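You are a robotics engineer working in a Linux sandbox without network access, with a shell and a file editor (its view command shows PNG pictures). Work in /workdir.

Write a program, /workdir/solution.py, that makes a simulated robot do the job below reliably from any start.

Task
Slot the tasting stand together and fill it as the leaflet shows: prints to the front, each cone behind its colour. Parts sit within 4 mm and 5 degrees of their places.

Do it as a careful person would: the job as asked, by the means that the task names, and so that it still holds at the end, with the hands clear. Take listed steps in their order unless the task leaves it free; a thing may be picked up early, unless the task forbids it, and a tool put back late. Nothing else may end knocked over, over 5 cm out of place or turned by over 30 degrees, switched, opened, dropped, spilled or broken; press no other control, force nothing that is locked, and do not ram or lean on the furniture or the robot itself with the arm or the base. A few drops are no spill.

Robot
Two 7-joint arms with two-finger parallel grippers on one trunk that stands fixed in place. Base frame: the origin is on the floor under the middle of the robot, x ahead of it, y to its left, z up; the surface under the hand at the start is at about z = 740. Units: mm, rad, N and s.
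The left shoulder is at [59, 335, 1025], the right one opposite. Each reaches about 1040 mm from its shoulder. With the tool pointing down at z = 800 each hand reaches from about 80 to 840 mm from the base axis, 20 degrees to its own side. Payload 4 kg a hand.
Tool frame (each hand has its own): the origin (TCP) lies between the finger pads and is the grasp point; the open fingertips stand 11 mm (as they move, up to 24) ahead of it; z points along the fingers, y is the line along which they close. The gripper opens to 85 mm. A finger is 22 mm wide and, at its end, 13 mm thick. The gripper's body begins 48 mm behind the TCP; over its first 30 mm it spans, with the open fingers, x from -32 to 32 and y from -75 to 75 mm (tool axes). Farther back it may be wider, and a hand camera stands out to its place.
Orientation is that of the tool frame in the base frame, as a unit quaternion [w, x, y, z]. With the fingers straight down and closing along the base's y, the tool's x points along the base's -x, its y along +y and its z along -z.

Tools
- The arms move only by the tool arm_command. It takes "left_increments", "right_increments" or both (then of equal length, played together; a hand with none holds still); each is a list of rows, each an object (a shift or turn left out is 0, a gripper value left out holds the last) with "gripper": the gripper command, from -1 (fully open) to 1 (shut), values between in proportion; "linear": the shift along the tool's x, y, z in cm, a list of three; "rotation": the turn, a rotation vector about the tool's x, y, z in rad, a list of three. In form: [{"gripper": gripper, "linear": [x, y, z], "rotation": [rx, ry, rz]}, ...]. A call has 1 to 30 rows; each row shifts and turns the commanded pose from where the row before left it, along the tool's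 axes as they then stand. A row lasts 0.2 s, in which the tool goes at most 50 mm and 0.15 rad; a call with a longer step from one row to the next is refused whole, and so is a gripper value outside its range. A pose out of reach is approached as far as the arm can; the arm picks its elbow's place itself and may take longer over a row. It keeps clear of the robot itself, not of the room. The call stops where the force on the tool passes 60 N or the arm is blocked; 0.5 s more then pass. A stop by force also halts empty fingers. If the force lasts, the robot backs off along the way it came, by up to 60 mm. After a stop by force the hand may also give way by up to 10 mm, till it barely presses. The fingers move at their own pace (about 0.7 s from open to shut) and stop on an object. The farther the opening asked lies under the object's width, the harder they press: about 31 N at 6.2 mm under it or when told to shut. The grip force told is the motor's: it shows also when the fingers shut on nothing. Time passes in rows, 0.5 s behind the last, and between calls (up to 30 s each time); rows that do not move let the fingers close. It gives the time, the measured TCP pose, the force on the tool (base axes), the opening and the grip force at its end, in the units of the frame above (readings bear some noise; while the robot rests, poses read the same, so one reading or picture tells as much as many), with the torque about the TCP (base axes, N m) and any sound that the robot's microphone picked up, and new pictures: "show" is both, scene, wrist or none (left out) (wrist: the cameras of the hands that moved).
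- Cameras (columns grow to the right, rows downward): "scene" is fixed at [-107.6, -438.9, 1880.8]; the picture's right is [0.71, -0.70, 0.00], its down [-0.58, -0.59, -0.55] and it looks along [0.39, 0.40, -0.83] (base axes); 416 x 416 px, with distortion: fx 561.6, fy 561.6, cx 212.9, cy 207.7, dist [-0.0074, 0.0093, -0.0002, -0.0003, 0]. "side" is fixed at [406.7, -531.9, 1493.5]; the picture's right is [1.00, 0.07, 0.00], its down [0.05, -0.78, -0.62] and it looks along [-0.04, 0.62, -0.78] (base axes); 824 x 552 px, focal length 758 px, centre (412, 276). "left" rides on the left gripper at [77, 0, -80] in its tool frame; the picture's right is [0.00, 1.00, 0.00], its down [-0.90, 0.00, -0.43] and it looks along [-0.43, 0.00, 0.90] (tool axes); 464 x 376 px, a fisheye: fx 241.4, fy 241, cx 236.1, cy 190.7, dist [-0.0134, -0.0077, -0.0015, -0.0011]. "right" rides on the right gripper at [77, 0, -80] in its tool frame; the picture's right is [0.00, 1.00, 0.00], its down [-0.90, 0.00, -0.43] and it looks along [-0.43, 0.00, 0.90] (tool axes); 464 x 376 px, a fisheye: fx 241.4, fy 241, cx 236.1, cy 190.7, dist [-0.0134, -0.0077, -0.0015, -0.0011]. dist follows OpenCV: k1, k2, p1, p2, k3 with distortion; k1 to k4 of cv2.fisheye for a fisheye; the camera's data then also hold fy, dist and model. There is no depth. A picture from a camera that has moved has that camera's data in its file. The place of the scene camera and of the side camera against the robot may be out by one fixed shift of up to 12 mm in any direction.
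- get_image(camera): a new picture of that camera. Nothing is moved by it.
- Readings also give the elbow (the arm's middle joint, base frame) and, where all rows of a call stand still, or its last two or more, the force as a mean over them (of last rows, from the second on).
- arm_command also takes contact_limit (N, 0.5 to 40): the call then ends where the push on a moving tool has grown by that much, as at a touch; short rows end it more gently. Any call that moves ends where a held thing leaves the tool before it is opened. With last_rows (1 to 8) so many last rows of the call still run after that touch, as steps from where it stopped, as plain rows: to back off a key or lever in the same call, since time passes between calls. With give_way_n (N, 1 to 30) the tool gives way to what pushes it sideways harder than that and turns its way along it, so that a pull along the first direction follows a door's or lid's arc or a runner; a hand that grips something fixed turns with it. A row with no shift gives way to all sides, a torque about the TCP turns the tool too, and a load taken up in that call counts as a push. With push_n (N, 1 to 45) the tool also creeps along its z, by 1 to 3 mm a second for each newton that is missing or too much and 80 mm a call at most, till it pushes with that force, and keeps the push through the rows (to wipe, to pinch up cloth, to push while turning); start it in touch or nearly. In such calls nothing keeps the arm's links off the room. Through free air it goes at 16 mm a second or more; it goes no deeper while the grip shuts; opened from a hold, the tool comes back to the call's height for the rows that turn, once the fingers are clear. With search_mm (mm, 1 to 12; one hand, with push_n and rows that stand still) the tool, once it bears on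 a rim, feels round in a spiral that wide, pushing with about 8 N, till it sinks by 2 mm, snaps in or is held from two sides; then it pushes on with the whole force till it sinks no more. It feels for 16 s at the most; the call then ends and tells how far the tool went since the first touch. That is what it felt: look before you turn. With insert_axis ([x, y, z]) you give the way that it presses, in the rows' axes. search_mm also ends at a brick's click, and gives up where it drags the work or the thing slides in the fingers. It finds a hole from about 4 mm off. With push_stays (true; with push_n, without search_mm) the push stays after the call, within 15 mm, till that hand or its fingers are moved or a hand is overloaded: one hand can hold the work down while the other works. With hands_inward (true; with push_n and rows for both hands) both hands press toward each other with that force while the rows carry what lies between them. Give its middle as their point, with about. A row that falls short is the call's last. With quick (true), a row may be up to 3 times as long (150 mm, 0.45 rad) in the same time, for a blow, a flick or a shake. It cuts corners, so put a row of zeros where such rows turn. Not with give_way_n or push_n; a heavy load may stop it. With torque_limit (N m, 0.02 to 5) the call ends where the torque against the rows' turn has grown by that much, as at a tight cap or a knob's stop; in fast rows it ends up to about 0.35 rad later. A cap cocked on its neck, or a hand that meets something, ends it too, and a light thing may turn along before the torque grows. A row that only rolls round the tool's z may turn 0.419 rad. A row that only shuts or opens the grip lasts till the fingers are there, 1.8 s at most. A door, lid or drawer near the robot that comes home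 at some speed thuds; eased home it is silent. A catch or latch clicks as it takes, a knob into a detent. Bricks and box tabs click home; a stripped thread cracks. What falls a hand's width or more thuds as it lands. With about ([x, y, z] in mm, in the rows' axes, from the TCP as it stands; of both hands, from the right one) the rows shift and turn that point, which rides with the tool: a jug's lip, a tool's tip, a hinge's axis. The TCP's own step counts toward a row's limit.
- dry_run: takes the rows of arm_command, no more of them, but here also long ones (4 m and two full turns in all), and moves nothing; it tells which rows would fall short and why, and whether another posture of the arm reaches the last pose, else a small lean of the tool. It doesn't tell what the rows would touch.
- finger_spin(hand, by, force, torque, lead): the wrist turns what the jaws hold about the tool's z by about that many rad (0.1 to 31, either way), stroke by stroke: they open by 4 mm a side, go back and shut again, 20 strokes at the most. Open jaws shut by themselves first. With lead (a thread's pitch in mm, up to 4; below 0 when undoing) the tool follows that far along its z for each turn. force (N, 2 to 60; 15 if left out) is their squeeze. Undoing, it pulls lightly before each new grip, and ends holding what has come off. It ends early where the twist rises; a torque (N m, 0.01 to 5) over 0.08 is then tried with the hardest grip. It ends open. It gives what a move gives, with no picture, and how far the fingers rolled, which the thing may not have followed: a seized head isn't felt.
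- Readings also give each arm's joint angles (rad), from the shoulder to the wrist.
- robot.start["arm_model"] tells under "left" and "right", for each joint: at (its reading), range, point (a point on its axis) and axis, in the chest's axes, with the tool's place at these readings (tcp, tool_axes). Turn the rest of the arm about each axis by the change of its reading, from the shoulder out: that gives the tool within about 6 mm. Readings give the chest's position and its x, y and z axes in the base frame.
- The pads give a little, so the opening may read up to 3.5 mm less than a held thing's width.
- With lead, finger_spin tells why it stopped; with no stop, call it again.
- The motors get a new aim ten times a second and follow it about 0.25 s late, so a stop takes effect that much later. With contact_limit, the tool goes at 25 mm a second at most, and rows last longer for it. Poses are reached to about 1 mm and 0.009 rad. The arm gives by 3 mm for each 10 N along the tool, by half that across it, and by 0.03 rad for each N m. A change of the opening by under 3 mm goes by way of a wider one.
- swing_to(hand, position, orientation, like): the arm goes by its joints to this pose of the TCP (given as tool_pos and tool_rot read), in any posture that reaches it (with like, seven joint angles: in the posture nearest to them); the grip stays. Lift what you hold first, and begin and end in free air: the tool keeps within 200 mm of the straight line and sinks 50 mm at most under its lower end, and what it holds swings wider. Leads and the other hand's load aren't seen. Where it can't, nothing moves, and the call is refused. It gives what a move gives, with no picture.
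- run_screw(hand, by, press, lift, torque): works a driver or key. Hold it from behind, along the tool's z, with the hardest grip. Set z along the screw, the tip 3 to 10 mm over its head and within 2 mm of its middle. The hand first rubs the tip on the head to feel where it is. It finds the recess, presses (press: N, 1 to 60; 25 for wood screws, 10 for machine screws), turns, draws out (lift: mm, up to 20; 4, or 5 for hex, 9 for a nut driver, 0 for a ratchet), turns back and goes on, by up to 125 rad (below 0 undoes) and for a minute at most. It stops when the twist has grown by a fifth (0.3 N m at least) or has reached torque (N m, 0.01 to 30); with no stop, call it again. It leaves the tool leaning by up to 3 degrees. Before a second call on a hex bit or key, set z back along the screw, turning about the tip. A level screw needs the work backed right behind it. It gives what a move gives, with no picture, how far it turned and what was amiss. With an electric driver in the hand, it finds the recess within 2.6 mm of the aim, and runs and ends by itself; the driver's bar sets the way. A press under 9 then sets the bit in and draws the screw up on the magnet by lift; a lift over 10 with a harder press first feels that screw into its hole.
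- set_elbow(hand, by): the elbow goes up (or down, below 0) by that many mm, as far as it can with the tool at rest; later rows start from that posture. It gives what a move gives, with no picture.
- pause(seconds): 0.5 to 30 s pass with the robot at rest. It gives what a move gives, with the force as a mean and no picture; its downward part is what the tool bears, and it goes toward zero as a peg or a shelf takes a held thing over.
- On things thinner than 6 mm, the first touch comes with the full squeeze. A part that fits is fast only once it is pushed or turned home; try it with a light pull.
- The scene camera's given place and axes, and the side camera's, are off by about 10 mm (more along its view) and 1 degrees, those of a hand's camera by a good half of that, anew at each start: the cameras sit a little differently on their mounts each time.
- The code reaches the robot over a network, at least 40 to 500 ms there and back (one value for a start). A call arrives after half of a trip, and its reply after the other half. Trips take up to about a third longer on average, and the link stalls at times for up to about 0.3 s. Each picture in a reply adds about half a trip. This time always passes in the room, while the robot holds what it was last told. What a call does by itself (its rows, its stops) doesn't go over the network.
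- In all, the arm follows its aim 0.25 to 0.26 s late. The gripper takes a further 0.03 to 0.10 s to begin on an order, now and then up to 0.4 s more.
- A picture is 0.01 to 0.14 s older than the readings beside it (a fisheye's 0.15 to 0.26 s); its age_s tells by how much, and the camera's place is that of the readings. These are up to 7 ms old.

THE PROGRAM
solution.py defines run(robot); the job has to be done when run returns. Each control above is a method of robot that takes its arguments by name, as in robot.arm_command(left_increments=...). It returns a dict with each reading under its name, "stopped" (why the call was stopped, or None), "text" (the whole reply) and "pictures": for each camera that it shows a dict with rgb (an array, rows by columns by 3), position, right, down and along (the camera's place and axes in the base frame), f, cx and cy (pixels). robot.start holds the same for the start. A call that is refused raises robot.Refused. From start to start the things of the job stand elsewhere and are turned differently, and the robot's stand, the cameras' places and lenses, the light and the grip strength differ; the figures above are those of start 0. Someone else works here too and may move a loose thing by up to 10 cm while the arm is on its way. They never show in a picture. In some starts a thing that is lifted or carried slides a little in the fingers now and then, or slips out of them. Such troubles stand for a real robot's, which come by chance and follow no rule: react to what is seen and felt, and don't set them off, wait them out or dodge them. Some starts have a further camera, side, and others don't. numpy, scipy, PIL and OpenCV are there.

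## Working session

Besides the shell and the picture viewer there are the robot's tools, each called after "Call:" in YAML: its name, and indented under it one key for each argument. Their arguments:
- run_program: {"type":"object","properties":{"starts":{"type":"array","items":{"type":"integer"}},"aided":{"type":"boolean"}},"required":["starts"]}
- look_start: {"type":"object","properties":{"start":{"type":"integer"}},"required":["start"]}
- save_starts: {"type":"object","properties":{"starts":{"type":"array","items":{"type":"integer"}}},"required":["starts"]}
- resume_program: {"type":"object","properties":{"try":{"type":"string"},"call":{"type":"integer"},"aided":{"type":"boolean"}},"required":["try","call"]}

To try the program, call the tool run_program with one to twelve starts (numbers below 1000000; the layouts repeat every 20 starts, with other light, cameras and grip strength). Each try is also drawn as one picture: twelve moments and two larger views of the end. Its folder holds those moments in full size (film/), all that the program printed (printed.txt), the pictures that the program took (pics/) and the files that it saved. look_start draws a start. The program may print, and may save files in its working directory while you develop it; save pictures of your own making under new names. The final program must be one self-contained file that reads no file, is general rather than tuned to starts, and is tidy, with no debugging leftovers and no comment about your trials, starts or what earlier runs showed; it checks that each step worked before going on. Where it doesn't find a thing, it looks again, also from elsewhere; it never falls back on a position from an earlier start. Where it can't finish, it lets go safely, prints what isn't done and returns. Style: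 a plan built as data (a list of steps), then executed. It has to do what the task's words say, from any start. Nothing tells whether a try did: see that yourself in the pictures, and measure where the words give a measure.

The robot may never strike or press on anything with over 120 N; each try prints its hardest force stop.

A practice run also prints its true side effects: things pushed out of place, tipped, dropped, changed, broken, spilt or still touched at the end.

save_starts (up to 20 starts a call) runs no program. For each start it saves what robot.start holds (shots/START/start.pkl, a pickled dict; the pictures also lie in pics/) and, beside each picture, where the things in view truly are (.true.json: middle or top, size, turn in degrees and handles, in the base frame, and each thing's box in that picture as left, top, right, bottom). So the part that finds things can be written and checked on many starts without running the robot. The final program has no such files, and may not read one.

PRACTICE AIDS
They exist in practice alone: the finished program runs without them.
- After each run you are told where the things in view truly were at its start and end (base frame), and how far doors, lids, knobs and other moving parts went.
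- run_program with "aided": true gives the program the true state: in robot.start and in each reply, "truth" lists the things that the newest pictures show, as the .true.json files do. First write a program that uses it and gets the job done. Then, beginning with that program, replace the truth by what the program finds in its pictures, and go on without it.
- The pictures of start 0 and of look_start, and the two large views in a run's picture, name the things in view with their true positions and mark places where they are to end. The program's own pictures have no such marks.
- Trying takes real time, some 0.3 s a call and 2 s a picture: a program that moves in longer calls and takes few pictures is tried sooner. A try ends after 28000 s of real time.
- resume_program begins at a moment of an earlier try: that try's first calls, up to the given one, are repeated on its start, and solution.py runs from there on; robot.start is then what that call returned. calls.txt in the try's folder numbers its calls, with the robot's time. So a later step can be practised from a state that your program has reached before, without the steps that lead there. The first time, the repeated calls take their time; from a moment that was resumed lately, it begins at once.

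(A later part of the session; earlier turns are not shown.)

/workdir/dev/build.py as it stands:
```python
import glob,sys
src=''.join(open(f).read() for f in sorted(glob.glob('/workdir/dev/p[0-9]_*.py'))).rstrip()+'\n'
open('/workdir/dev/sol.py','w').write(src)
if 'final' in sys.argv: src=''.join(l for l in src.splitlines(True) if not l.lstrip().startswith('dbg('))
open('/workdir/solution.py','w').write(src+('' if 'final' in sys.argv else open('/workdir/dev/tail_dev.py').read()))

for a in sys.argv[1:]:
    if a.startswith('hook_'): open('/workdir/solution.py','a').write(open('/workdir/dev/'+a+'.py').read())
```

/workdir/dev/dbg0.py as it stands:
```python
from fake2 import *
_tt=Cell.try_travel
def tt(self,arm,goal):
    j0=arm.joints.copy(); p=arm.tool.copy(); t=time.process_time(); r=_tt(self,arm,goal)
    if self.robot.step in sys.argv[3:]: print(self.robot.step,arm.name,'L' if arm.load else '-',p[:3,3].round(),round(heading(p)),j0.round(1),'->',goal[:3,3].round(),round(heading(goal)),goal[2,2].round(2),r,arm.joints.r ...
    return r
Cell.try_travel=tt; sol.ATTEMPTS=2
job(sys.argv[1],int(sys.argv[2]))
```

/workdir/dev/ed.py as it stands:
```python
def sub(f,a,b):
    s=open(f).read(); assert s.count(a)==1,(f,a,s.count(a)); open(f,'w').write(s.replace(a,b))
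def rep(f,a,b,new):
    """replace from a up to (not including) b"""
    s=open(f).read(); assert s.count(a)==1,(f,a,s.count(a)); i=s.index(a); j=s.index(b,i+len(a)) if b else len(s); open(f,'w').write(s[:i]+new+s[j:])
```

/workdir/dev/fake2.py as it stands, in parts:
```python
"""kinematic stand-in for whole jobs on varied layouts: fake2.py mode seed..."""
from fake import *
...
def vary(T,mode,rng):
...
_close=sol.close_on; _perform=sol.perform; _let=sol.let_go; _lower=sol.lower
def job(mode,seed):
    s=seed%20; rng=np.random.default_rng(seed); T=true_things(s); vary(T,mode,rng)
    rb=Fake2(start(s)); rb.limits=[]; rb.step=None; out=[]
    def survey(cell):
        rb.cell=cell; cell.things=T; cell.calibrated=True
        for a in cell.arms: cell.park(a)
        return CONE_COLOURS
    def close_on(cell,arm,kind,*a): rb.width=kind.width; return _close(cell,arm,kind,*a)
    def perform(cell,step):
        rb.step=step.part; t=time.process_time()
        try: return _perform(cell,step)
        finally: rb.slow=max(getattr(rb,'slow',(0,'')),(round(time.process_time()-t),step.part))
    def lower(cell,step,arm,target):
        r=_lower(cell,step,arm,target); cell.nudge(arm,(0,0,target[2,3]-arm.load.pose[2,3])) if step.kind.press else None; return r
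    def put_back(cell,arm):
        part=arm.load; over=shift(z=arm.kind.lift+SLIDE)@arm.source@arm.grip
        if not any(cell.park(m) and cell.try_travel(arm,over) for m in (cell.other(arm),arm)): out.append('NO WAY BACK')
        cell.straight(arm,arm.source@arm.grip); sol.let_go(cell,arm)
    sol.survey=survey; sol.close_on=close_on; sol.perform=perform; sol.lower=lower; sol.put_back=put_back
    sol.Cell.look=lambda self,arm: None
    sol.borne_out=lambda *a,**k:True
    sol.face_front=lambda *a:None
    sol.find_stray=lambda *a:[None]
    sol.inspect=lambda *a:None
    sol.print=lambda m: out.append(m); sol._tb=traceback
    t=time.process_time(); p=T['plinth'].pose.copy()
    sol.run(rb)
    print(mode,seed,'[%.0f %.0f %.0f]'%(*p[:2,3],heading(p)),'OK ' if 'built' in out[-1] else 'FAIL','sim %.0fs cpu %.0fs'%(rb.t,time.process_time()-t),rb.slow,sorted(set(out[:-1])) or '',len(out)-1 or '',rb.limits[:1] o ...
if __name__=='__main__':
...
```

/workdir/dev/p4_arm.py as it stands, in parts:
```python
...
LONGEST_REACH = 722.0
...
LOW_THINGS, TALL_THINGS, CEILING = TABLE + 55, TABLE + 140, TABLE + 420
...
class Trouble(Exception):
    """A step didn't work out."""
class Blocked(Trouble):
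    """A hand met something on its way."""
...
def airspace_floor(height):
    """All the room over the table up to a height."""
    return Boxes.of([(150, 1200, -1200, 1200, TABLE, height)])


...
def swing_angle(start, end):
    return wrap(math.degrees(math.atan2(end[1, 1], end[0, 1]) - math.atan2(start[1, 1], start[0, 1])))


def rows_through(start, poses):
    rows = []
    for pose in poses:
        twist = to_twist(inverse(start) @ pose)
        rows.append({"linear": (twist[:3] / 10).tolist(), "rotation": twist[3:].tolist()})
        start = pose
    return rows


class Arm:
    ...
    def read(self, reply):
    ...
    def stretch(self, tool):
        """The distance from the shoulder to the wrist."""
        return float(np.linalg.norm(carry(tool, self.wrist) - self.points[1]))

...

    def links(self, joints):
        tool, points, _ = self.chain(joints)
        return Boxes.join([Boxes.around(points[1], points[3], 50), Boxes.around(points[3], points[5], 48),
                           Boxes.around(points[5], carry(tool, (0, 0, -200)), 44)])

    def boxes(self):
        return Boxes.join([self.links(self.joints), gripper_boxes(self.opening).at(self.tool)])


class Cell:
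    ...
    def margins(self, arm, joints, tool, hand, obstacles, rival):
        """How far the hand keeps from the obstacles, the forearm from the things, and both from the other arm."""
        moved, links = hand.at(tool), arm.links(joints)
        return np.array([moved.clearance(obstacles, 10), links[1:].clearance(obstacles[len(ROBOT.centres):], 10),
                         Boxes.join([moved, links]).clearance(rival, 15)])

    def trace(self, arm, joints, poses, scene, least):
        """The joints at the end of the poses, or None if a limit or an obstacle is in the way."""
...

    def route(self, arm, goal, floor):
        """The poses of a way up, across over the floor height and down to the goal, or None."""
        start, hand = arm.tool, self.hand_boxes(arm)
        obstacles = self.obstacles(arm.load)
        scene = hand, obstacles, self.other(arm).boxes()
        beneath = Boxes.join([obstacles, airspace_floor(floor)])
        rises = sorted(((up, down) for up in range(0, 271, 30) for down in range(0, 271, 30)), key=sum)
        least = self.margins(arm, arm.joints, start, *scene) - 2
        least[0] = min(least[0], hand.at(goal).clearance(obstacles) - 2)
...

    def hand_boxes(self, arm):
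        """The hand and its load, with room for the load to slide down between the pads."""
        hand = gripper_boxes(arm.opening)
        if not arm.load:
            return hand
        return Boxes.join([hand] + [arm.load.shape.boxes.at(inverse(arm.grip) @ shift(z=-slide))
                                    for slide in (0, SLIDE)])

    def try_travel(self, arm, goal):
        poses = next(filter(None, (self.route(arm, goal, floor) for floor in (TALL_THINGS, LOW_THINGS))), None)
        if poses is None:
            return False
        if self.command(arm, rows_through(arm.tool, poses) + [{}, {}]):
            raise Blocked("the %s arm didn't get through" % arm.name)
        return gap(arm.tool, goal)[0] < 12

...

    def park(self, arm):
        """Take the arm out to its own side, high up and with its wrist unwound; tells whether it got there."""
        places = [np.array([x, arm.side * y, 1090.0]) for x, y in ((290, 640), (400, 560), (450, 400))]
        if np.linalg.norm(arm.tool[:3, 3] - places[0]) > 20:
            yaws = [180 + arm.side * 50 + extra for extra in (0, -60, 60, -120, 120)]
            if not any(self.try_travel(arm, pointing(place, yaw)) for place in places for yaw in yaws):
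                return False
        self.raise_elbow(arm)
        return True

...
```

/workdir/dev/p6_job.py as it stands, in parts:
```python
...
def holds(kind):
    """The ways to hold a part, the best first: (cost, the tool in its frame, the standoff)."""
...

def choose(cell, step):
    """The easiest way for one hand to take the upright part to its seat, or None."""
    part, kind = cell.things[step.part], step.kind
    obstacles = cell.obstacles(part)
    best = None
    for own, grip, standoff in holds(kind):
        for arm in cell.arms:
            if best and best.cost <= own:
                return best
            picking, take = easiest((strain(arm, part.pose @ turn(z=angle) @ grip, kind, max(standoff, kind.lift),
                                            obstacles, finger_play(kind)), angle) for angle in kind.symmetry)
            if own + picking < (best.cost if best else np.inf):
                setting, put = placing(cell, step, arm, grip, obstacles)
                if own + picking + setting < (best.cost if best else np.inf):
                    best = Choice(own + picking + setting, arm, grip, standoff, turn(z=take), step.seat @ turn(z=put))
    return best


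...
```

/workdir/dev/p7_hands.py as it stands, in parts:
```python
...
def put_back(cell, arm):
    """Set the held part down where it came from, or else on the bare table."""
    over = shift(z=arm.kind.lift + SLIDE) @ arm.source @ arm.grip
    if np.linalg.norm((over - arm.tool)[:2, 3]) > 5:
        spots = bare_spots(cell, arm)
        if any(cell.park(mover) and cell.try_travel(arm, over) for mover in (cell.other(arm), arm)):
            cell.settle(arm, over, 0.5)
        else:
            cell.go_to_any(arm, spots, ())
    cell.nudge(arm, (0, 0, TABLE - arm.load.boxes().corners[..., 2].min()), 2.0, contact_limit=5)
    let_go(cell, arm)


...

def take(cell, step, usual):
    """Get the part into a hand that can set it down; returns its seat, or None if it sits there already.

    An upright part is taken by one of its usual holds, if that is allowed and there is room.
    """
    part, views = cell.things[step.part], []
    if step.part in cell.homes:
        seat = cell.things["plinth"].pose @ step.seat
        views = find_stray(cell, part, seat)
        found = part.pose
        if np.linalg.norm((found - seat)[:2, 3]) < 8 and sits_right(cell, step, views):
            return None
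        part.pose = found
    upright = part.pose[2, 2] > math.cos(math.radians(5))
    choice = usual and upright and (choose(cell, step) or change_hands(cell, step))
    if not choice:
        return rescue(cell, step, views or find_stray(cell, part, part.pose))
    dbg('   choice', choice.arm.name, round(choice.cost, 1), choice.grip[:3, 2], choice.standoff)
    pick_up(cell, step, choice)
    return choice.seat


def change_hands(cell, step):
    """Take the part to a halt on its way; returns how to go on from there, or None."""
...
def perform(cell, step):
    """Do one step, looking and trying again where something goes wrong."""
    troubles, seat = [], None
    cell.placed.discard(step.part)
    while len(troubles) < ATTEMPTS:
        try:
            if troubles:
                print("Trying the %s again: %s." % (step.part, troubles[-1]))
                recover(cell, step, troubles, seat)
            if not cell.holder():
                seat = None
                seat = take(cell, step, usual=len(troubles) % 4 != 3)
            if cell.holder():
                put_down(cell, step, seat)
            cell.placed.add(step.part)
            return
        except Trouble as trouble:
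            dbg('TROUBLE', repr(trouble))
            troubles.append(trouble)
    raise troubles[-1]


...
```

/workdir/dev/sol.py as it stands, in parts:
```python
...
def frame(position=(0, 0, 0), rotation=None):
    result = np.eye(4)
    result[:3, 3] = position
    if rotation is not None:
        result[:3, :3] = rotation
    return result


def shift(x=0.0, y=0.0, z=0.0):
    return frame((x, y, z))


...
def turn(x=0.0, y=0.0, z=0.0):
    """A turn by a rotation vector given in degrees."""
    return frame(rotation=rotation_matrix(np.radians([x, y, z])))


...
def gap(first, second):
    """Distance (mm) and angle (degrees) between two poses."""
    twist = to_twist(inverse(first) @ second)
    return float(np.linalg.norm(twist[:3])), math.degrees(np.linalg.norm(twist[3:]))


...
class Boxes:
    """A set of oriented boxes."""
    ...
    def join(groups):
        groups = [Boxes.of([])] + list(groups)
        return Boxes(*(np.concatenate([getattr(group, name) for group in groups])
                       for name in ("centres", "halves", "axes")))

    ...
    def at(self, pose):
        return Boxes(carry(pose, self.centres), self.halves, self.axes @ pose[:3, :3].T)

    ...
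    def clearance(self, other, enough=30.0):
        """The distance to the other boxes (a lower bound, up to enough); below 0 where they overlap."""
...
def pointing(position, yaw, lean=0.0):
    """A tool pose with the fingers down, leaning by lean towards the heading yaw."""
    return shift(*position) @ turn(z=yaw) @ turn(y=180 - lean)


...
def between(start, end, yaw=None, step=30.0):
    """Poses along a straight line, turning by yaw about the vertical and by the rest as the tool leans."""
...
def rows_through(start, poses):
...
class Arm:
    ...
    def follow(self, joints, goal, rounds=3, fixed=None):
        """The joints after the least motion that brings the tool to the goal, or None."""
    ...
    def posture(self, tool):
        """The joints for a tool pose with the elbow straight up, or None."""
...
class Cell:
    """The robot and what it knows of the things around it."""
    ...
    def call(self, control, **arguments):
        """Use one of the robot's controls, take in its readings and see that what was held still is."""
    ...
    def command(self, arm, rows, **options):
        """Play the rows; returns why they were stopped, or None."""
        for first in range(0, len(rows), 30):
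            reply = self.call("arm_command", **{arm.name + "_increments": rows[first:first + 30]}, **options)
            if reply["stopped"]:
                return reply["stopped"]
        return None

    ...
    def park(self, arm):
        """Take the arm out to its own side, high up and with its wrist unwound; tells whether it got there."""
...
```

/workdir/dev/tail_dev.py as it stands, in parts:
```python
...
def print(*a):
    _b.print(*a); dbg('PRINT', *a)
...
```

```bash
cd /workdir/dev; cat > hook_elbow.py <<'E'

def run(robot):
    cell = Cell(robot); left, arm = cell.arms
    cell.things = {}
    cell.park(left)
    def go(p, yaw, lean=0):
        goal = pointing(p, yaw - 180, lean); j = arm.joints
        poses = between(arm.tool, goal)
        for pose in poses:
            k = arm.follow(j, pose, 5); j = j if k is None else k
        stop = cell.command(arm, rows_through(arm.tool, poses) + [{}, {}])
        _b.print('go', p, yaw, 'real', arm.joints.round(2), 'model', j.round(2), 'ideal', arm.posture(goal), 'gap', np.round(gap(arm.tool, goal), 1), stop)
    def elbow(by):
        before = arm.tool; t = cell.call('pause', seconds=0.5)
        try: r = cell.call('set_elbow', hand='right', by=by)
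        except Trouble as e: _b.print('refused', e); return
        _b.print('elbow', by, arm.joints.round(2), 'z', t['right_elbow'], r['right_elbow'], 'gap', np.round(gap(arm.tool, before), 2), 'dt %.1f' % (r['time_s'] - t['time_s']), r['stopped'],
                 [l for l in r['text'].split('\n') if not l.startswith(('left_', 'right_', 'time_s', 'chest'))])
    def loop():
        go((303, -241, 1000), -30, -30); go((418, 20, 1030), 133, -30); go((373, -228, 1000), -105)
    go((420, -36, 1000), -2); loop(); go((373, -228, 1090), -105); go((373, -228, 1000), -135); go((373, -228, 1000), -105)
    elbow(300); elbow(300); elbow(50)
    go((420, -36, 1000), 100); go((420, -36, 1000), -2); loop(); elbow(100); elbow(300)
    go((420, -36, 1000), 100); go((300, -280, 1000), -30, -30); go((431, -109, 1040), 11, -30); go((431, -109, 1100), 11, -30); go((431, -109, 1140), 11, -30)
    go((300, -280, 1000), -30); go((300, -280, 1000), -150); go((500, -100, 1000), -150); elbow(300)
E
python3 build.py hook_elbow
```

```text
(no output)
```

Call:
run_program:
  starts: [0]

```text
start 0: the program ran to its end; ended at 99 s after 34 calls; force stops 0; side effects: none; picture: runs/045_start0/film.png
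truly, at the start (base frame, mm): stand plinth middle [402.0, -9.0, 752.0], turned -92.0 degrees; side board middle [446.0, 304.0, 795.0], turned -75.0 degrees; side board middle [487.0, 315.0, 795.0], turned -75.0 degrees; label rail middle [406.0, 293.0, 771.0], turned -75.0 degrees; sign board middle [528.0, 326.0, 813.0], turned -75.0 degrees; cone shelf middle [260.0, 316.0, 757.0], turned -86.0 degrees; red sample cone middle [451.0, -218.0, 806.0], turned -83.0 degrees; yellow sample cone middle [300.0, -237.0, 806.0], turned -83.0 degrees; green sample cone middle [526.0, -209.0, 806.0], turned -83.0 degrees; blue sample cone middle [375.0, -227.0, 806.0], turned -83.0 degrees; toothpick pot middle [529.0, -5.0, 769.0], turned -116.0 degrees; cone carrier middle [413.0, -223.0, 782.0], turned -83.0 degrees; board rest middle [467.0, 310.0, 752.0], turned -75.0 degrees; leaflet middle [697.0, -14.0, 873.0], turned -92.0 degrees; shelf rest middle [260.0, 316.0, 747.0], turned -86.0 degrees; cover knob middle [506.0, 500.0, 753.0], turned 90.0 degrees
truly, at the end (base frame, mm): stand plinth middle [402.0, -9.0, 752.0], turned -92.0 degrees; side board middle [446.0, 304.0, 795.0], turned -75.0 degrees; side board middle [487.0, 315.0, 795.0], turned -75.0 degrees; label rail middle [406.0, 293.0, 771.0], turned -75.0 degrees; sign board middle [528.0, 326.0, 813.0], turned -75.0 degrees; cone shelf middle [260.0, 316.0, 757.0], turned -86.0 degrees; red sample cone middle [451.0, -218.0, 806.0], turned -83.0 degrees; yellow sample cone middle [300.0, -237.0, 806.0], turned -83.0 degrees; green sample cone middle [526.0, -209.0, 806.0], turned -83.0 degrees; blue sample cone middle [375.0, -227.0, 806.0], turned -83.0 degrees; toothpick pot middle [529.0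, -5.0, 769.0], turned -116.0 degrees; cone carrier middle [413.0, -223.0, 782.0], turned -83.0 degrees; leaflet middle [697.0, -14.0, 873.0], turned -92.0 degrees; pink snack pot middle [280.0, 610.0, 765.0], turned -88.0 degrees; red snack pot middle [280.0, 723.0, 765.0], turned -87.0 degrees; teal snack pot middle [393.0, 610.0, 765.0], turned -94.0 degrees
.84] gap [4.  0.3] None
go (418, 20, 1030) 133 real [ 0.78  0.58  0.52  1.31 -0.74  1.6   2.12] model [ 0.83  0.59  0.64  1.32 -0.79  1.63  2.17] ideal [ 0.47  0.55  0.    1.31 -0.5   1.46  1.95] gap [3.3 0.3] None
go (373, -228, 1000) -105 real [-0.63  0.93 -1.91  1.87  0.86  1.65  3.06] model [ 0.6   0.1   0.31  1.92 -0.03  1.13  4.18] ideal [ 0.31  0.11  0.    1.9   0.    1.13 -2.14] gap [4.  0.3] None
elbow 100 [-0.63  0.93 -1.91  1.87  0.86  1.65  3.06] z [320.9, -535.0, 1279.9] [320.9, -535.0, 1279.9] gap [0.3 0. ] dt 1.2 None ['right hand out of reach, approached as far as the arm can: row 1']
elbow 300 [-0.63  0.93 -1.91  1.87  0.86  1.65  3.06] z [320.9, -535.0, 1279.9] [320.9, -535.0, 1279.9] gap [0. 0.] dt 1.2 None ['right hand out of reach, approached as far as the arm can: row 1']
go (420, -36, 1000) 100 real [ 0.12  0.58 -0.95  1.47  0.48  1.34  0.64] model [ 0.13  0.57 -0.93  1.47  0.46  1.33  0.66] ideal [0.68 0.41 0.   1.49 0.   1.24 1.06] gap [2.7 0.5] None
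go (300, -280, 1000) -30 real [-0.79 -0.68 -0.84  2.35 -0.3   0.82 -0.41] model [-0.79 -0.67 -0.85  2.35 -0.29  0.82 -0.42] ideal [ 0.87 -0.24  0.    2.37  0.62  1.01 -1.73] gap [0.6 0.3] None
go (431, -109, 1040) 11 real [-1.15 -0.28 -1.54  1.98 -0.24  0.66 -0.11] model [-1.16 -0.27 -1.55  1.98 -0.23  0.66 -0.13] ideal [ 0.71  0.02  0.    2.    0.4   0.69 -0.78] gap [1.8 0.4] None
go (431, -109, 1100) 11 real [-1.02 -0.26 -1.38  1.81 -0.19  0.87 -0.15] model [-0.98 -0.26 -1.36  1.83 -0.18  0.86 -0.16] ideal [ 0.71 -0.03  0.    1.85  0.33  0.89 -0.67] gap [2.7 0.4] None
go (431, -109, 1140) 11 real [-0.91 -0.26 -1.26  1.72 -0.18  0.99 -0.15] model [-0.93 -0.26 -1.27  1.72 -0.18  0.99 -0.15] ideal [ 0.71 -0.05  0.    1.74  0.3   1.01 -0.62] gap [1.6 0.5] None
go (300, -280, 1000) -30 real [-1.16 -0.21 -1.11  2.09 -0.21  1.15 -0.39] model [-1.14 -0.21 -1.1   2.08 -0.2   1.16 -0.4 ] ideal [ 0.2  -0.09  0.    2.11  0.    1.13 -0.72] gap [2.2 0.4] None
go (300, -280, 1000) -150 real [-1.72 -0.75 -1.02  2.09 -0.62  1.52 -1.74] model [-1.73 -0.75 -1.02  2.08 -0.63  1.52 -1.73] ideal [ 0.2  -0.09  0.    2.11  0.    1.13 -2.82] gap [1.9 0.2] None
go (500, -100, 1000) -150 real [-2.02 -1.   -1.45  1.35 -1.03  1.79 -2.29] model [-2.03 -1.   -1.46  1.35 -1.02  1.79 -2.29] ideal None gap [3.6 0.5] None
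elbow 300 [-2.46 -0.51 -2.74  1.37 -0.2   1.31 -2.88] z [207.9, -2.0, 1245.4] [209.8, -184.7, 1389.3] gap [0.42 0.11] dt 3.5 None ['right hand out of reach, approached as far as the arm can: row 1']
```

```bash
cd /workdir/dev; python3 build.py final; cut -c1-330 ../runs/045_start0/printed.txt | head -16
```

```text
go (420, -36, 1000) -2 real [-0.12  1.26 -2.05  1.48  1.26  2.04  3.06] model [-0.02  0.9  -1.53  1.46  0.9   1.61  4.8 ] ideal [ 0.68  0.41  0.    1.49  0.    1.24 -0.72] gap [92.3 96. ] None
go (303, -241, 1000) -30 real [-0.12  1.25 -2.05  1.49  1.26  2.04  3.06] model [-0.01  1.04 -2.23  2.28  0.83  2.16  3.3 ] ideal [ 0.98 -0.15  0.    2.3   0.61  1.05 -1.84] gap [205.1  73.1] None
go (418, 20, 1030) 133 real [-0.1   0.87 -1.29  1.28  0.33  1.4   1.3 ] model [-0.1   1.14 -1.74  1.28  0.74  1.57  0.99] ideal [ 0.47  0.55  0.    1.31 -0.5   1.46  1.95] gap [1.1 0.4] None
go (373, -228, 1000) -105 real [-0.58  1.02 -2.    1.88  0.91  1.74  2.96] model [-0.58  1.02 -1.99  1.88  0.91  1.75  2.97] ideal [ 0.31  0.11  0.    1.9   0.    1.13 -2.14] gap [1.6 0.4] None
go (373, -228, 1090) -105 real [-0.57  0.9  -2.08  1.65  0.81  1.91  3.06] model [-0.57  0.9  -2.08  1.65  0.81  1.91  3.05] ideal [ 0.31  0.04  0.    1.67  0.    1.42 -2.14] gap [1.9 0.3] None
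go (373, -228, 1000) -135 real [-0.64  0.89 -1.88  1.88  0.84  1.61  2.56] model [-0.65  0.9  -1.88  1.88  0.84  1.61  2.57] ideal [ 0.31  0.11  0.    1.9   0.    1.13 -2.67] gap [2.6 0.4] None
go (373, -228, 1000) -105 real [-0.58  1.02 -1.99  1.88  0.91  1.74  2.98] model [-0.58  1.01 -1.98  1.88  0.9   1.73  2.98] ideal [ 0.31  0.11  0.    1.9   0.    1.13 -2.14] gap [2.  0.5] None
elbow 300 [-0.62  0.94 -1.93  1.88  0.87  1.66  3.05] z [347.5, -537.9, 1252.2] [325.5, -537.1, 1277.8] gap [0.28 0.11] dt 1.4 None ['right hand out of reach, approached as far as the arm can: row 1']
elbow 300 [-0.62  0.94 -1.93  1.88  0.87  1.66  3.05] z [324.9, -538.4, 1275.4] [324.9, -538.4, 1275.4] gap [0.14 0.  ] dt 1.2 None ['right hand out of reach, approached as far as the arm can: row 1']
elbow 50 [-0.62  0.94 -1.93  1.88  0.87  1.66  3.05] z [324.9, -538.4, 1275.4] [324.9, -538.4, 1275.4] gap [0. 0.] dt 1.2 None ['right hand out of reach, approached as far as the arm can: row 1']
go (420, -36, 1000) 100 real [ 0.11  0.59 -0.96  1.47  0.48  1.34  0.64] model [ 0.12  0.58 -0.94  1.47  0.47  1.33  0.65] ideal [0.68 0.41 0.   1.49 0.   1.24 1.06] gap [2.2 0.5] None
go (420, -36, 1000) -2 real [ 0.35  0.46 -0.51  1.48  0.23  1.26 -0.92] model [ 0.35  0.46 -0.51  1.48  0.23  1.26 -0.92] ideal [ 0.68  0.41  0.    1.49  0.    1.24 -0.72] gap [2.1 0.1] None
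go (303, -241, 1000) -30 real [ 0.36 -0.17 -0.52  2.3   0.54  0.96 -1.7 ] model [ 0.36 -0.17 -0.52  2.29  0.53  0.97 -1.7 ] ideal [ 0.98 -0.15  0.    2.3   0.61  1.05 -1.84] gap [4.  0.3] None
go (418, 20, 1030) 133 real [ 0.78  0.58  0.52  1.31 -0.74  1.6   2.12] model [ 0.83  0.59  0.64  1.32 -0.79  1.63  2.17] ideal [ 0.47  0.55  0.    1.31 -0.5   1.46  1.95] gap [3.3 0.3] None
go (373, -228, 1000) -105 real [-0.63  0.93 -1.91  1.87  0.86  1.65  3.06] model [ 0.6   0.1   0.31  1.92 -0.03  1.13  4.18] ideal [ 0.31  0.11  0.    1.9   0.    1.13 -2.14] gap [4.  0.3] None
elbow 100 [-0.63  0.93 -1.91  1.87  0.86  1.65  3.06] z [320.9, -535.0, 1279.9] [320.9, -535.0, 1279.9] gap [0.3 0. ] dt 1.2 None ['right hand out of reach, approached as far as the arm can: row 1']
```

```bash
cd /workdir/dev; export OMP_NUM_THREADS=1; PYTHONPATH=. python3 - <<'E'
from ed import sub,rep
f='p4_arm.py'
s=open(f).read()
a=s.index('    def route(self, arm, goal, floor):'); b=s.index('    def hand_boxes(self, arm):')
s=s[:a]+'''    def route(self, arm, goal, floor, ways):
        """The poses of the first free one of the ways that crosses over the floor height, or None."""
        start, hand = arm.tool, self.hand_boxes(arm)
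        obstacles = self.obstacles(arm.load)
        scene = hand, obstacles, self.other(arm).boxes()
        beneath = Boxes.join([obstacles, airspace_floor(floor)])
        least = self.margins(arm, arm.joints, start, *scene) - 2
        least[0] = min(least[0], hand.at(goal).clearance(obstacles) - 2)
        heads = {}
        for legs in ways:
            first, last = legs[0][0], legs[-1][0]
            if (arm.stretch(last) > LONGEST_REACH or last[2, 3] > max(CEILING, goal[2, 3])
                    or first[2, 3] > max(CEILING, start[2, 3])
                    or min(hand.at(pose).clearance(beneath) for pose, _ in legs) < 10):
                continue
            if first.tobytes() not in heads:
                head = along(start, legs[:1])
                heads[first.tobytes()] = head, self.trace(arm, arm.joints, head, scene, least)
            head, joints = heads[first.tobytes()]
            across, tail = along(first, legs[1:]), along(last, [(goal, 0)])
            if joints is not None and all(hand.at(pose).clearance(beneath) >= 10 for pose in across[::-3]):
                joints = self.trace(arm, joints, across, scene, (8, *least[1:]))
                if joints is not None and self.trace(arm, joints, tail, scene, least) is not None:
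                    return head + across + tail
        return None

'''+s[b:]
a=s.index('    def try_travel(self, arm, goal):'); b=s.index('    def park(self, arm):')
s=s[:a]+'''    def try_travel(self, arm, goal, winding=False):
        ways = winding_ways(arm, goal, self.random) if winding else plain_ways(arm, goal)
        poses = next(filter(None, (self.route(arm, goal, floor, ways) for floor in (TALL_THINGS, LOW_THINGS))), None)
        if poses is None:
            return False
        if self.command(arm, rows_through(arm.tool, poses) + [{}, {}]):
            raise Blocked("the %s arm didn't get through" % arm.name)
        return gap(arm.tool, goal)[0] < 12

    def make_way(self, arm, goal):
        """Go to a pose with the other arm parked, if need be by a winding way or by way of the own parking place."""
        other = self.other(arm)
        return any((mover is None or self.park(mover)) and self.try_travel(arm, goal, winding) for mover, winding
                   in ((other, False), (None, True), (arm, False), (other, False), (None, True)))

    def travel(self, arm, goal):
        """Go to a pose through free air."""
        if not (self.try_travel(arm, goal) or self.make_way(arm, goal)):
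            raise Trouble("no free way for the %s arm" % arm.name)

'''+s[b:]
s=s.replace('''def rows_through(start, poses):''','''def along(start, legs):
    """Poses along straight legs, each given by its end and its turn about the vertical."""
    poses = [start]
    for end, yaw in legs:
        if not np.allclose(poses[-1], end):
            poses += between(poses[-1], end, yaw)
    return poses[1:]


def plain_ways(arm, goal):
    """The legs of the ways straight up and then across to over the goal, the lowest first."""
    return [[(shift(z=up) @ arm.tool, 0), (shift(z=down) @ goal, yaw)] for yaw in arm.turnings(goal)
            for up, down in sorted(product(range(0, 271, 30), repeat=2), key=sum)]


def winding_ways(arm, goal, random):
    """The legs of ways by chance, which turn the hand as it rises and pass a further pose; the shortest first."""
    def swung(place, yaw):
        return frame(place, (turn(z=yaw) @ arm.tool)[:3, :3])

    ways = []
    for yaw in np.repeat(arm.turnings(goal), (400, 200)):
        (up, down), (early, later) = random.uniform(0, 210, 2), random.normal((0, yaw / 2), (12, 35))
        first, last = swung(arm.tool[:3, 3] + (0, 0, up), early), shift(z=down) @ goal
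        place = np.clip(random.normal((first + last)[:3, 3] / 2, (80, 80, 35)), (260, -380, 0), (680, 380, CEILING))
        ways.append([(first, early), (swung(place, later), later - early), (last, yaw - later)])
    return ways


def rows_through(start, poses):''',1)
s=s.replace('''    def links(self, joints):''','''    def turnings(self, goal):
        """The two ways round to the goal's heading: the shorter first, unless it winds the wrist up to its end."""
        def winding(yaw):
            joints = self.joints
            for pose in between(self.tool, goal, yaw, 60.0):
                followed = self.follow(joints, pose, 5)
                joints = joints if followed is None else followed
            return abs(joints[6])

        yaw = swing_angle(self.tool, goal)
        other = yaw - math.copysign(360, yaw)
        return (other, yaw) if 2.55 < winding(yaw) > winding(other) else (yaw, other)

    def links(self, joints):''',1)
s=s.replace("; the shortest first.\"\"\"\n    def swung",".\"\"\"\n    def swung")
open(f,'w').write(s)
sub('p7_hands.py','''        if any(cell.park(mover) and cell.try_travel(arm, over) for mover in (cell.other(arm), arm)):
''','''        if cell.make_way(arm, over):
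''')
sub('fake2.py',"any(cell.park(m) and cell.try_travel(arm,over) for m in (cell.other(arm),arm))","cell.make_way(arm,over)")
sub('dbg0.py',"def tt(self,arm,goal):","def tt(self,arm,goal,w=False):"); sub('dbg0.py',"_tt(self,arm,goal)","_tt(self,arm,goal,w)"); sub('dbg0.py',"arm.name,'L'","arm.name,'W' if w else '','L'")
E
grep -n "along\b" p[0-9]_*.py | grep -v '"""' | head -40; python3 build.py final
(timeout 300 python3 dbg0.py tiny 0 "yellow cone" "blue cone" > /tmp/f1 2>&1 & timeout 300 python3 dbg0.py tiny 11 "yellow cone" "blue cone" > /tmp/f2 2>&1; wait); cat /tmp/f1 /tmp/f2 | cut -c1-230 | head -50
```

```text
p2_shapes.py:47:        along = unit(end - start)
p2_shapes.py:48:        across = unit(np.cross(along, (0, 0, 1) if abs(along[2]) < 0.9 else (1, 0, 0)))
p2_shapes.py:51:                     np.array([[across, np.cross(along, across), along]]))
p2_shapes.py:142:            along = (end - start) / length
p2_shapes.py:145:                yield start + share * (end - start), self._lift(along), self._lift((along[1], -along[0]))
p2_shapes.py:153:        for point, along, out in self._walk(loop):
p2_shapes.py:155:                self._add(self._lift(point, level), along, side * self.normal, out, self.paint)
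p2_shapes.py:166:        for point, along, out in self._walk(loop):
p2_shapes.py:167:            self._add(self._lift(point, self.levels[1]), along, self.normal, 1e-6 * out, paint)
p3_vision.py:29:        left, _, right = np.linalg.svd(np.stack([picture[key] for key in ("right", "down", "along")], 1))
p3_vision.py:143:    along = unit(view.pixels(carry(thing.pose, points + 0.5 * tangents)) - here)
p3_vision.py:144:    normals = np.stack([along[:, 1], -along[:, 0]], 1)
p3_vision.py:149:    profile = sum(sample(view.rgb, lines + aside * along[:, None]) for aside in (-1, 0, 1)) / 3
p4_arm.py:83:def along(start, legs):
p4_arm.py:366:                head = along(start, legs[:1])
p4_arm.py:369:            across, tail = along(first, legs[1:]), along(last, [(goal, 0)])
p5_survey.py:32:    A board's long edges fit anywhere along them, so a middling fit is also tried further along.
p5_survey.py:185:    along, across = np.array([(inverse(carrier) @ cone.pose)[:2, 3] for cone in cones]).T
p5_survey.py:187:    carrier = carrier @ shift(np.average(along - places, weights=weights ** 2), aside) @ turn(z=math.degrees(slope))
p5_survey.py:209:    for along, across, yaw in ((0.5, 0.75, 0), (0.5, 0.25, 0), (0.75, 0.5, 60), (0.25, 0.5, -60), (None,) * 3):
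p5_survey.py:215:            views += look_over(cell, (x0 + along * (x1 - x0), y0 + across * (y1 - y0)), yaw)
yellow cone right  - [420. -36. 913.] -2 [ 0.5  0.5 -0.3  1.6  0.2  1.  -0.9] -> [ 303. -241.  920.] -30 -0.87 True [-0.2  0.4 -0.3  2.  -0.2  1.2 -0.5] 0.0s
yellow cone right  L [ 303. -241.  949.] -30 [-0.2  0.4 -0.3  1.9 -0.2  1.3 -0.5] -> [418.  20. 980.] 133 -0.87 False  3.0s
yellow cone left  - [ 420.   97. 1001.] 90 [-0.4  0.3 -0.6  1.9 -0.7  0.9 -1.3] -> [ 290.  640. 1090.] 50 -1.0 True [-1.1  0.2 -0.2  1.5  0.   1.4  0. ] 0.1s
yellow cone right  L [ 303. -241.  949.] -30 [-0.2  0.4 -0.3  1.9 -0.2  1.3 -0.5] -> [418.  20. 980.] 133 -0.87 True [ 0.6  0.8 -0.9  1.4  1.   1.7  0.8] 0.1s
yellow cone left  - [ 290.  640. 1090.] 50 [-1.1  0.2 -0.2  1.5  0.   1.4  0. ] -> [ 488.  132. 1001.] 60 -0.77 True [-0.2  0.7 -0.5  1.4 -0.3  1.4 -1.2] 0.1s
blue cone right  - [418.  20. 934.] 133 [ 0.6  0.8 -0.9  1.4  1.   1.6  0.7] -> [ 373. -228.  920.] -105 -1.0 True [ 0.2  0.2 -0.1  2.1  0.   0.9 -2.2] 0.2s
blue cone right  L [ 373. -228.  951.] -105 [ 0.2  0.2 -0.1  2.   0.   1.  -2.2] -> [418. -89. 981.] 28 -1.0 True [ 0.2  0.4 -0.5  1.6  0.2  1.2 -0.3] 0.1s
blue cone left  - [ 488.  132. 1001.] 60 [-0.2  0.7 -0.5  1.4 -0.3  1.4 -1.2] -> [ 418.   44. 1001.] 90 -0.77 True [-0.2  0.3 -0.6  1.9 -0.7  0.8 -1.4] 0.0s
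tiny 0 [402 -9 -92] OK  sim 493s cpu 51s (12, 'yellow cone')   
yellow cone right  - [382. -79. 913.] 56 [ 0.3  0.4 -0.5  1.8  0.3  0.9  0.1] -> [ 289. -284.  920.] -15 -0.87 True [-0.1  0.4 -0.2  2.  -0.1  1.3 -0.3] 0.1s
yellow cone right  L [ 289. -284.  949.] -15 [-0.1  0.3 -0.2  1.9 -0.1  1.4 -0.3] -> [ 431. -107.  980.] 11 -0.87 False  2.1s
yellow cone left  - [ 347.   49. 1001.] 105 [-0.2  0.1 -0.6  2.2 -1.   0.6 -1.5] -> [ 290.  640. 1090.] 50 -1.0 True [-0.9  0.2 -0.   1.5  0.   1.4  0.1] 0.1s
yellow cone right  L [ 289. -284.  949.] -15 [-0.1  0.3 -0.2  1.9 -0.1  1.4 -0.3] -> [ 431. -107.  980.] 11 -0.87 False  3.2s
yellow cone right W L [ 289. -284.  949.] -15 [-0.1  0.3 -0.2  1.9 -0.1  1.4 -0.3] -> [ 431. -107.  980.] 11 -0.87 True [ 0.3  0.8 -0.3  1.1  0.   1.8 -0.4] 0.8s
yellow cone left  - [ 290.  640. 1090.] 50 [-0.9  0.2 -0.   1.5  0.   1.4  0.1] -> [ 392.   20. 1001.] 105 -0.77 True [-0.1  0.2 -0.6  2.1 -0.9  0.6 -1.6] 0.1s
blue cone right  - [ 431. -107.  934.] 11 [ 0.3  0.8 -0.3  1.2  0.   1.7 -0.4] -> [ 362. -285.  920.] -45 -0.97 True [-0.1  0.3 -0.1  2.  -0.2  1.  -0.7] 0.1s
blue cone right  L [ 362. -285.  951.] -45 [-0.1  0.3 -0.1  1.9 -0.2  1.1 -0.7] -> [338. -47. 981.] 86 -0.97 False  1.7s
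blue cone left  - [ 392.   20. 1001.] 105 [-0.1  0.2 -0.6  2.1 -0.9  0.6 -1.6] -> [ 290.  640. 1090.] 50 -1.0 True [-0.9  0.2 -0.   1.5  0.   1.4  0.1] 0.1s
blue cone right  L [ 362. -285.  951.] -45 [-0.1  0.3 -0.1  1.9 -0.2  1.1 -0.7] -> [338. -47. 981.] 86 -0.97 True [ 0.5  0.5 -0.6  1.6  0.4  1.4  0.3] 0.1s
blue cone left  - [ 290.  640. 1090.] 50 [-0.9  0.2 -0.   1.5  0.   1.4  0.1] -> [ 468.   81. 1031.] 45 -0.77 True [-0.   0.7 -0.4  1.2 -0.4  1.6 -1.1] 0.1s
tiny 11 [414 -78 146] OK  sim 517s cpu 59s (14, 'yellow cone')   
```

```bash
cd /workdir/dev; export OMP_NUM_THREADS=1; sed -i 's/^def along(start, legs)/def poses_along(start, legs)/; s/head = along(start/head = poses_along(start/; s/across, tail = along(first, legs\[1:\]), along(last/across, tail = poses_along(first, legs[1:]), poses_along(last/' p4_arm.py; python3 build.py final
PYTHONPATH=. python3 - <<'E'
from ed import sub
sub('fake2.py',"def job(mode,seed):\n","""_ww=sol.winding_ways; WW=[]
def ww(arm,*a): WW.append(sol_step[0][:6]+('L' if arm.load else '-')); return _ww(arm,*a)
sol.winding_ways=ww; sol_step=['']
def job(mode,seed):
    WW.clear()
""")
sub('fake2.py',"rb.step=step.part;","rb.step=sol_step[0]=step.part;")
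sub('fake2.py',"rb.slow,sorted","rb.slow,WW or '',sorted")
E
mkdir -p fk; cp sol.py fk/sol.py
nohup sh -c "python3 fake2.py tiny $(seq -s ' ' 20 2 39) > /tmp/f1 2>&1; python3 fake2.py turn $(seq -s ' ' 20 2 59) > /tmp/f3 2>&1" >/dev/null 2>&1 &
nohup sh -c "python3 fake2.py tiny $(seq -s ' ' 21 2 39) > /tmp/f2 2>&1; python3 fake2.py shove $(seq -s ' ' 60 79) > /tmp/f4 2>&1" >/dev/null 2>&1 &
sleep 560; cat /tmp/f1 /tmp/f2 | cut -c1-260
```

```text
tiny 20 [401 -7 -91] OK  sim 493s cpu 62s (16, 'yellow cone')    
tiny 22 [401 -40 -89] OK  sim 509s cpu 54s (11, 'yellow cone')    
tiny 24 [504 -73 -98] OK  sim 514s cpu 53s (10, 'yellow cone')    
tiny 26 [402 31 -96] OK  sim 529s cpu 73s (16, 'yellow cone')    
tiny 28 [399 -36 -90] OK  sim 483s cpu 46s (12, 'yellow cone')    
tiny 30 [526 -115 -88] OK  sim 533s cpu 53s (13, 'toothpick pot')    
tiny 32 [520 -109 -86] OK  sim 510s cpu 43s (9, 'toothpick pot')    
tiny 34 [450 -19 -92] OK  sim 515s cpu 57s (13, 'yellow cone')    
tiny 36 [592 -20 -32] OK  sim 539s cpu 47s (9, 'yellow cone')    
tiny 21 [551 -29 -85] OK  sim 471s cpu 51s (12, 'yellow cone')    
tiny 23 [581 -62 -86] OK  sim 462s cpu 35s (8, 'toothpick pot')    
tiny 25 [581 -11 -88] OK  sim 515s cpu 49s (13, 'toothpick pot')    
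tiny 27 [518 13 -92] OK  sim 505s cpu 56s (14, 'yellow cone') ['yellowL']   
tiny 29 [476 5 -15] OK  sim 542s cpu 67s (16, 'yellow cone')    
tiny 31 [413 -80 146] OK  sim 517s cpu 56s (13, 'yellow cone') ['yellowL']   
tiny 33 [554 -6 -90] OK  sim 480s cpu 49s (16, 'toothpick pot')    
tiny 35 [461 -9 -88] OK  sim 507s cpu 60s (14, 'yellow cone')    
tiny 37 [459 -8 -90] OK  sim 521s cpu 65s (15, 'yellow cone')    
```

```bash
cd /workdir/dev; ls bak; diff <(sed -n 1,175p bak/027/p6_job.py 2>/dev/null || sed -n 1,175p bak/025/p6_job.py) <(sed -n 1,175p p6_job.py) | cut -c1-170 | head -70; grep -h -A1 "STEP yellow" ../runs/038*/log.txt ../runs/041*/log.txt ../runs/027*/log.txt | grep choice
```

```text
016
019
021
025
027
029
038
041
042
42,43c42,44
< SIGN_CLAMPS = [(shift(x, 0, z), THICK) for x, z in ((0, 122), (-60, 120), (60, 120), (-122, 60), (122, 60),
<                                                     (0, 10), (-70, 10), (70, 10))]
---
> SIGN_CLAMPS = [(shift(side * x, 0, z), THICK) for side in (-1, 1)
>                for x, z in ((15, 122), (45, 122), (65, 120), (85, 116), (122, 90), (122, 60), (122, 34), (122, 14),
>                             (15, 10), (55, 10), (92, 10))]
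55a57
> NOTCHED = (RAIL_KIND, SIGN_KIND)
174,175d175
<     obstacles = cell.obstacles(part)
<     best = None
   choice right 8.4 [ 0.5   0.   -0.87] 33.0
   choice right 8.8 [ 0.26  0.   -0.97] 33.0
   choice right 8.5 [ 0.5   0.   -0.87] 33.0
   choice right 7.6 [ 0.  0. -1.] 33.0
   choice right 8.4 [ 0.5   0.   -0.87] 33.0
   choice left 7.7 [ 0.  0. -1.] 33.0
   choice right 8.4 [ 0.5   0.   -0.87] 33.0
   choice right 8.3 [ 0.5   0.   -0.87] 33.0
   choice right 7.7 [ 0.26  0.   -0.97] 33.0
   choice right 8.6 [ 0.26  0.   -0.97] 33.0
   choice right 7.1 [ 0.  0. -1.] 33.0
   choice right 7.2 [ 0.  0. -1.] 33.0
   choice right 8.3 [ 0.26  0.   -0.97] 33.0
   choice right 8.3 [ 0.  0. -1.] 33.0
   choice left 7.8 [ 0.  0. -1.] 33.0
   choice right 8.4 [ 0.26  0.   -0.97] 33.0
   choice right 8.8 [ 0.26  0.   -0.97] 33.0
   choice left 7.8 [ 0.  0. -1.] 33.0
   choice right 8.3 [ 0.26  0.   -0.97] 33.0
   choice right 9.6 [ 0.26  0.   -0.97] 33.0
```

```bash
sleep 570; tail -n 1 /tmp/f1 /tmp/f2 | cut -c1-260; cat /tmp/f3 /tmp/f4 | cut -c1-300
```

```text
==> /tmp/f1 <==
tiny 38 [460 31 81] OK  sim 536s cpu 85s (20, 'yellow cone')    

==> /tmp/f2 <==
tiny 39 [538 -20 -90] OK  sim 475s cpu 53s (13, 'yellow cone')    
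turn 20 [403 -14 114] OK  sim 493s cpu 55s (11, 'yellow cone')    
turn 22 [411 -40 88] OK  sim 510s cpu 57s (11, 'yellow cone')    
turn 24 [494 -79 -71] OK  sim 510s cpu 52s (15, 'yellow cone')    
turn 26 [405 23 108] OK  sim 513s cpu 67s (19, 'yellow cone')    
turn 28 [419 -17 6] OK  sim 504s cpu 53s (11, 'blue cone')    
turn 30 [508 -121 -96] OK  sim 499s cpu 38s (10, 'yellow cone')    
turn 32 [510 -101 84] OK  sim 517s cpu 35s (7, 'sign board')    
turn 34 [468 -13 94] OK  sim 518s cpu 52s (9, 'toothpick pot')    
shove 60 [380 12 -104] OK  sim 526s cpu 56s (15, 'yellow cone')    
shove 61 [535 2 -80] OK  sim 493s cpu 49s (14, 'toothpick pot')    
shove 62 [416 -8 -81] OK  sim 517s cpu 66s (14, 'yellow cone')    
shove 63 [581 -98 -94] OK  sim 531s cpu 78s (15, 'front side board') ['front L', 'rear s-']   
shove 64 [446 -84 -97] OK  sim 483s cpu 43s (11, 'toothpick pot')    
shove 65 [553 -66 -97] OK  sim 469s cpu 32s (8, 'toothpick pot')    
shove 66 [420 33 -88] OK  sim 516s cpu 49s (12, 'yellow cone')    
shove 67 [492 24 -94] OK  sim 489s cpu 42s (9, 'yellow cone')    
shove 68 [357 -33 -87] OK  sim 493s cpu 50s (19, 'yellow cone')    
shove 69 [451 11 -6] OK  sim 509s cpu 61s (14, 'yellow cone') ['yellow-']   
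```

```bash
cd /workdir/dev; export OMP_NUM_THREADS=1; PYTHONPATH=. python3 - <<'E'
from ed import sub
sub('p6_job.py','''def choose(cell, step):
    """The easiest way for one hand to take the upright part to its seat, or None."""
''','''def choose(cell, step, whim=0.0):
    """The easiest way for one hand to take the upright part to its seat, or None; chance adds up to whim to a cost."""
''')
sub('p6_job.py','''    best = None
    for own, grip, standoff in holds(kind):
''','''    best, swayed = None, [(own + whim * cell.random.random(), *hold) for own, *hold in holds(kind)]
    for own, grip, standoff in sorted(swayed, key=lambda hold: hold[0]):
''')
sub('p7_hands.py','''def take(cell, step, usual):''','''def take(cell, step, failures):''')
sub('p7_hands.py','''    An upright part is taken by one of its usual holds, if that is allowed and there is room.
''','''    An upright part is mostly taken by one of its usual holds; the more tries have failed, the more they vary.
''')
sub('p7_hands.py','''    upright = part.pose[2, 2] > math.cos(math.radians(5))
    choice = usual and upright and (choose(cell, step) or change_hands(cell, step))
''','''    usual = part.pose[2, 2] > math.cos(math.radians(5)) and failures % 4 != 3
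    choice = usual and (choose(cell, step, whim=3.0 * max(failures - 1, 0)) or change_hands(cell, step))
''')
sub('p7_hands.py','take(cell, step, usual=len(troubles) % 4 != 3)','take(cell, step, len(troubles))')
E
python3 build.py final; grep -n "usual" hook_*.py; cat > nowind.py <<'E'
from fake2 import *
sol.winding_ways=lambda *a:[]
_pu=sol.pick_up
def pu(cell,step,c):
    if 'yellow' in step.part: print('  ',c.arm.name,round(c.cost,1),c.grip[:3,2].round(2),c.standoff)
    return _pu(cell,step,c)
sol.pick_up=pu
for s in sys.argv[2:]: job(sys.argv[1],int(s))
E
timeout 560 python3 nowind.py tiny 11 27 | cut -c1-260; tail -n +9 /tmp/f3 | cut -c1-300;  tail -n +11 /tmp/f4 | cut -c1-300
```

```text
   right 8.2 [ 0.5   0.   -0.87] 33.0
   right 9.3 [ 0.5   0.   -0.87] 33.0
   right 8.7 [ 0.5   0.   -0.87] 33.0
   right 13.0 [ 0.5   0.   -0.87] 43.0
tiny 11 [414 -78 146] OK  sim 623s cpu 113s (72, 'yellow cone')  ['Trying the yellow cone again: no free way for the right arm.'] 6 
   right 8.3 [ 0.5   0.   -0.87] 33.0
tiny 27 [518 13 -92] OK  sim 507s cpu 55s (14, 'yellow cone')    
turn 36 [578 -25 110] FAIL sim 578s cpu 211s (167, 'toothpick pot') ['toothpL', 'toothpL', 'toothpL', 'toothpL', 'toothpL', 'toothpL', 'toothpL', 'toothpL', 'toothpL', 'toothpL', 'toothpL', 'toothpL', 'toothpL', 'toothpL', 'toothpL', 'toothpL', 'toothpL', 'toothpL', 'toothpL', 'toothpL', 'toothpL', 
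turn 38 [465 53 -85] OK  sim 534s cpu 66s (14, 'yellow cone')    
shove 70 [503 -122 -94] OK  sim 516s cpu 60s (13, 'toothpick pot')    
shove 71 [384 -77 152] OK  sim 515s cpu 51s (10, 'yellow cone')    
shove 72 [541 -116 -86] OK  sim 505s cpu 42s (11, 'yellow cone')    
shove 73 [552 -29 -96] OK  sim 503s cpu 35s (8, 'toothpick pot')    
```

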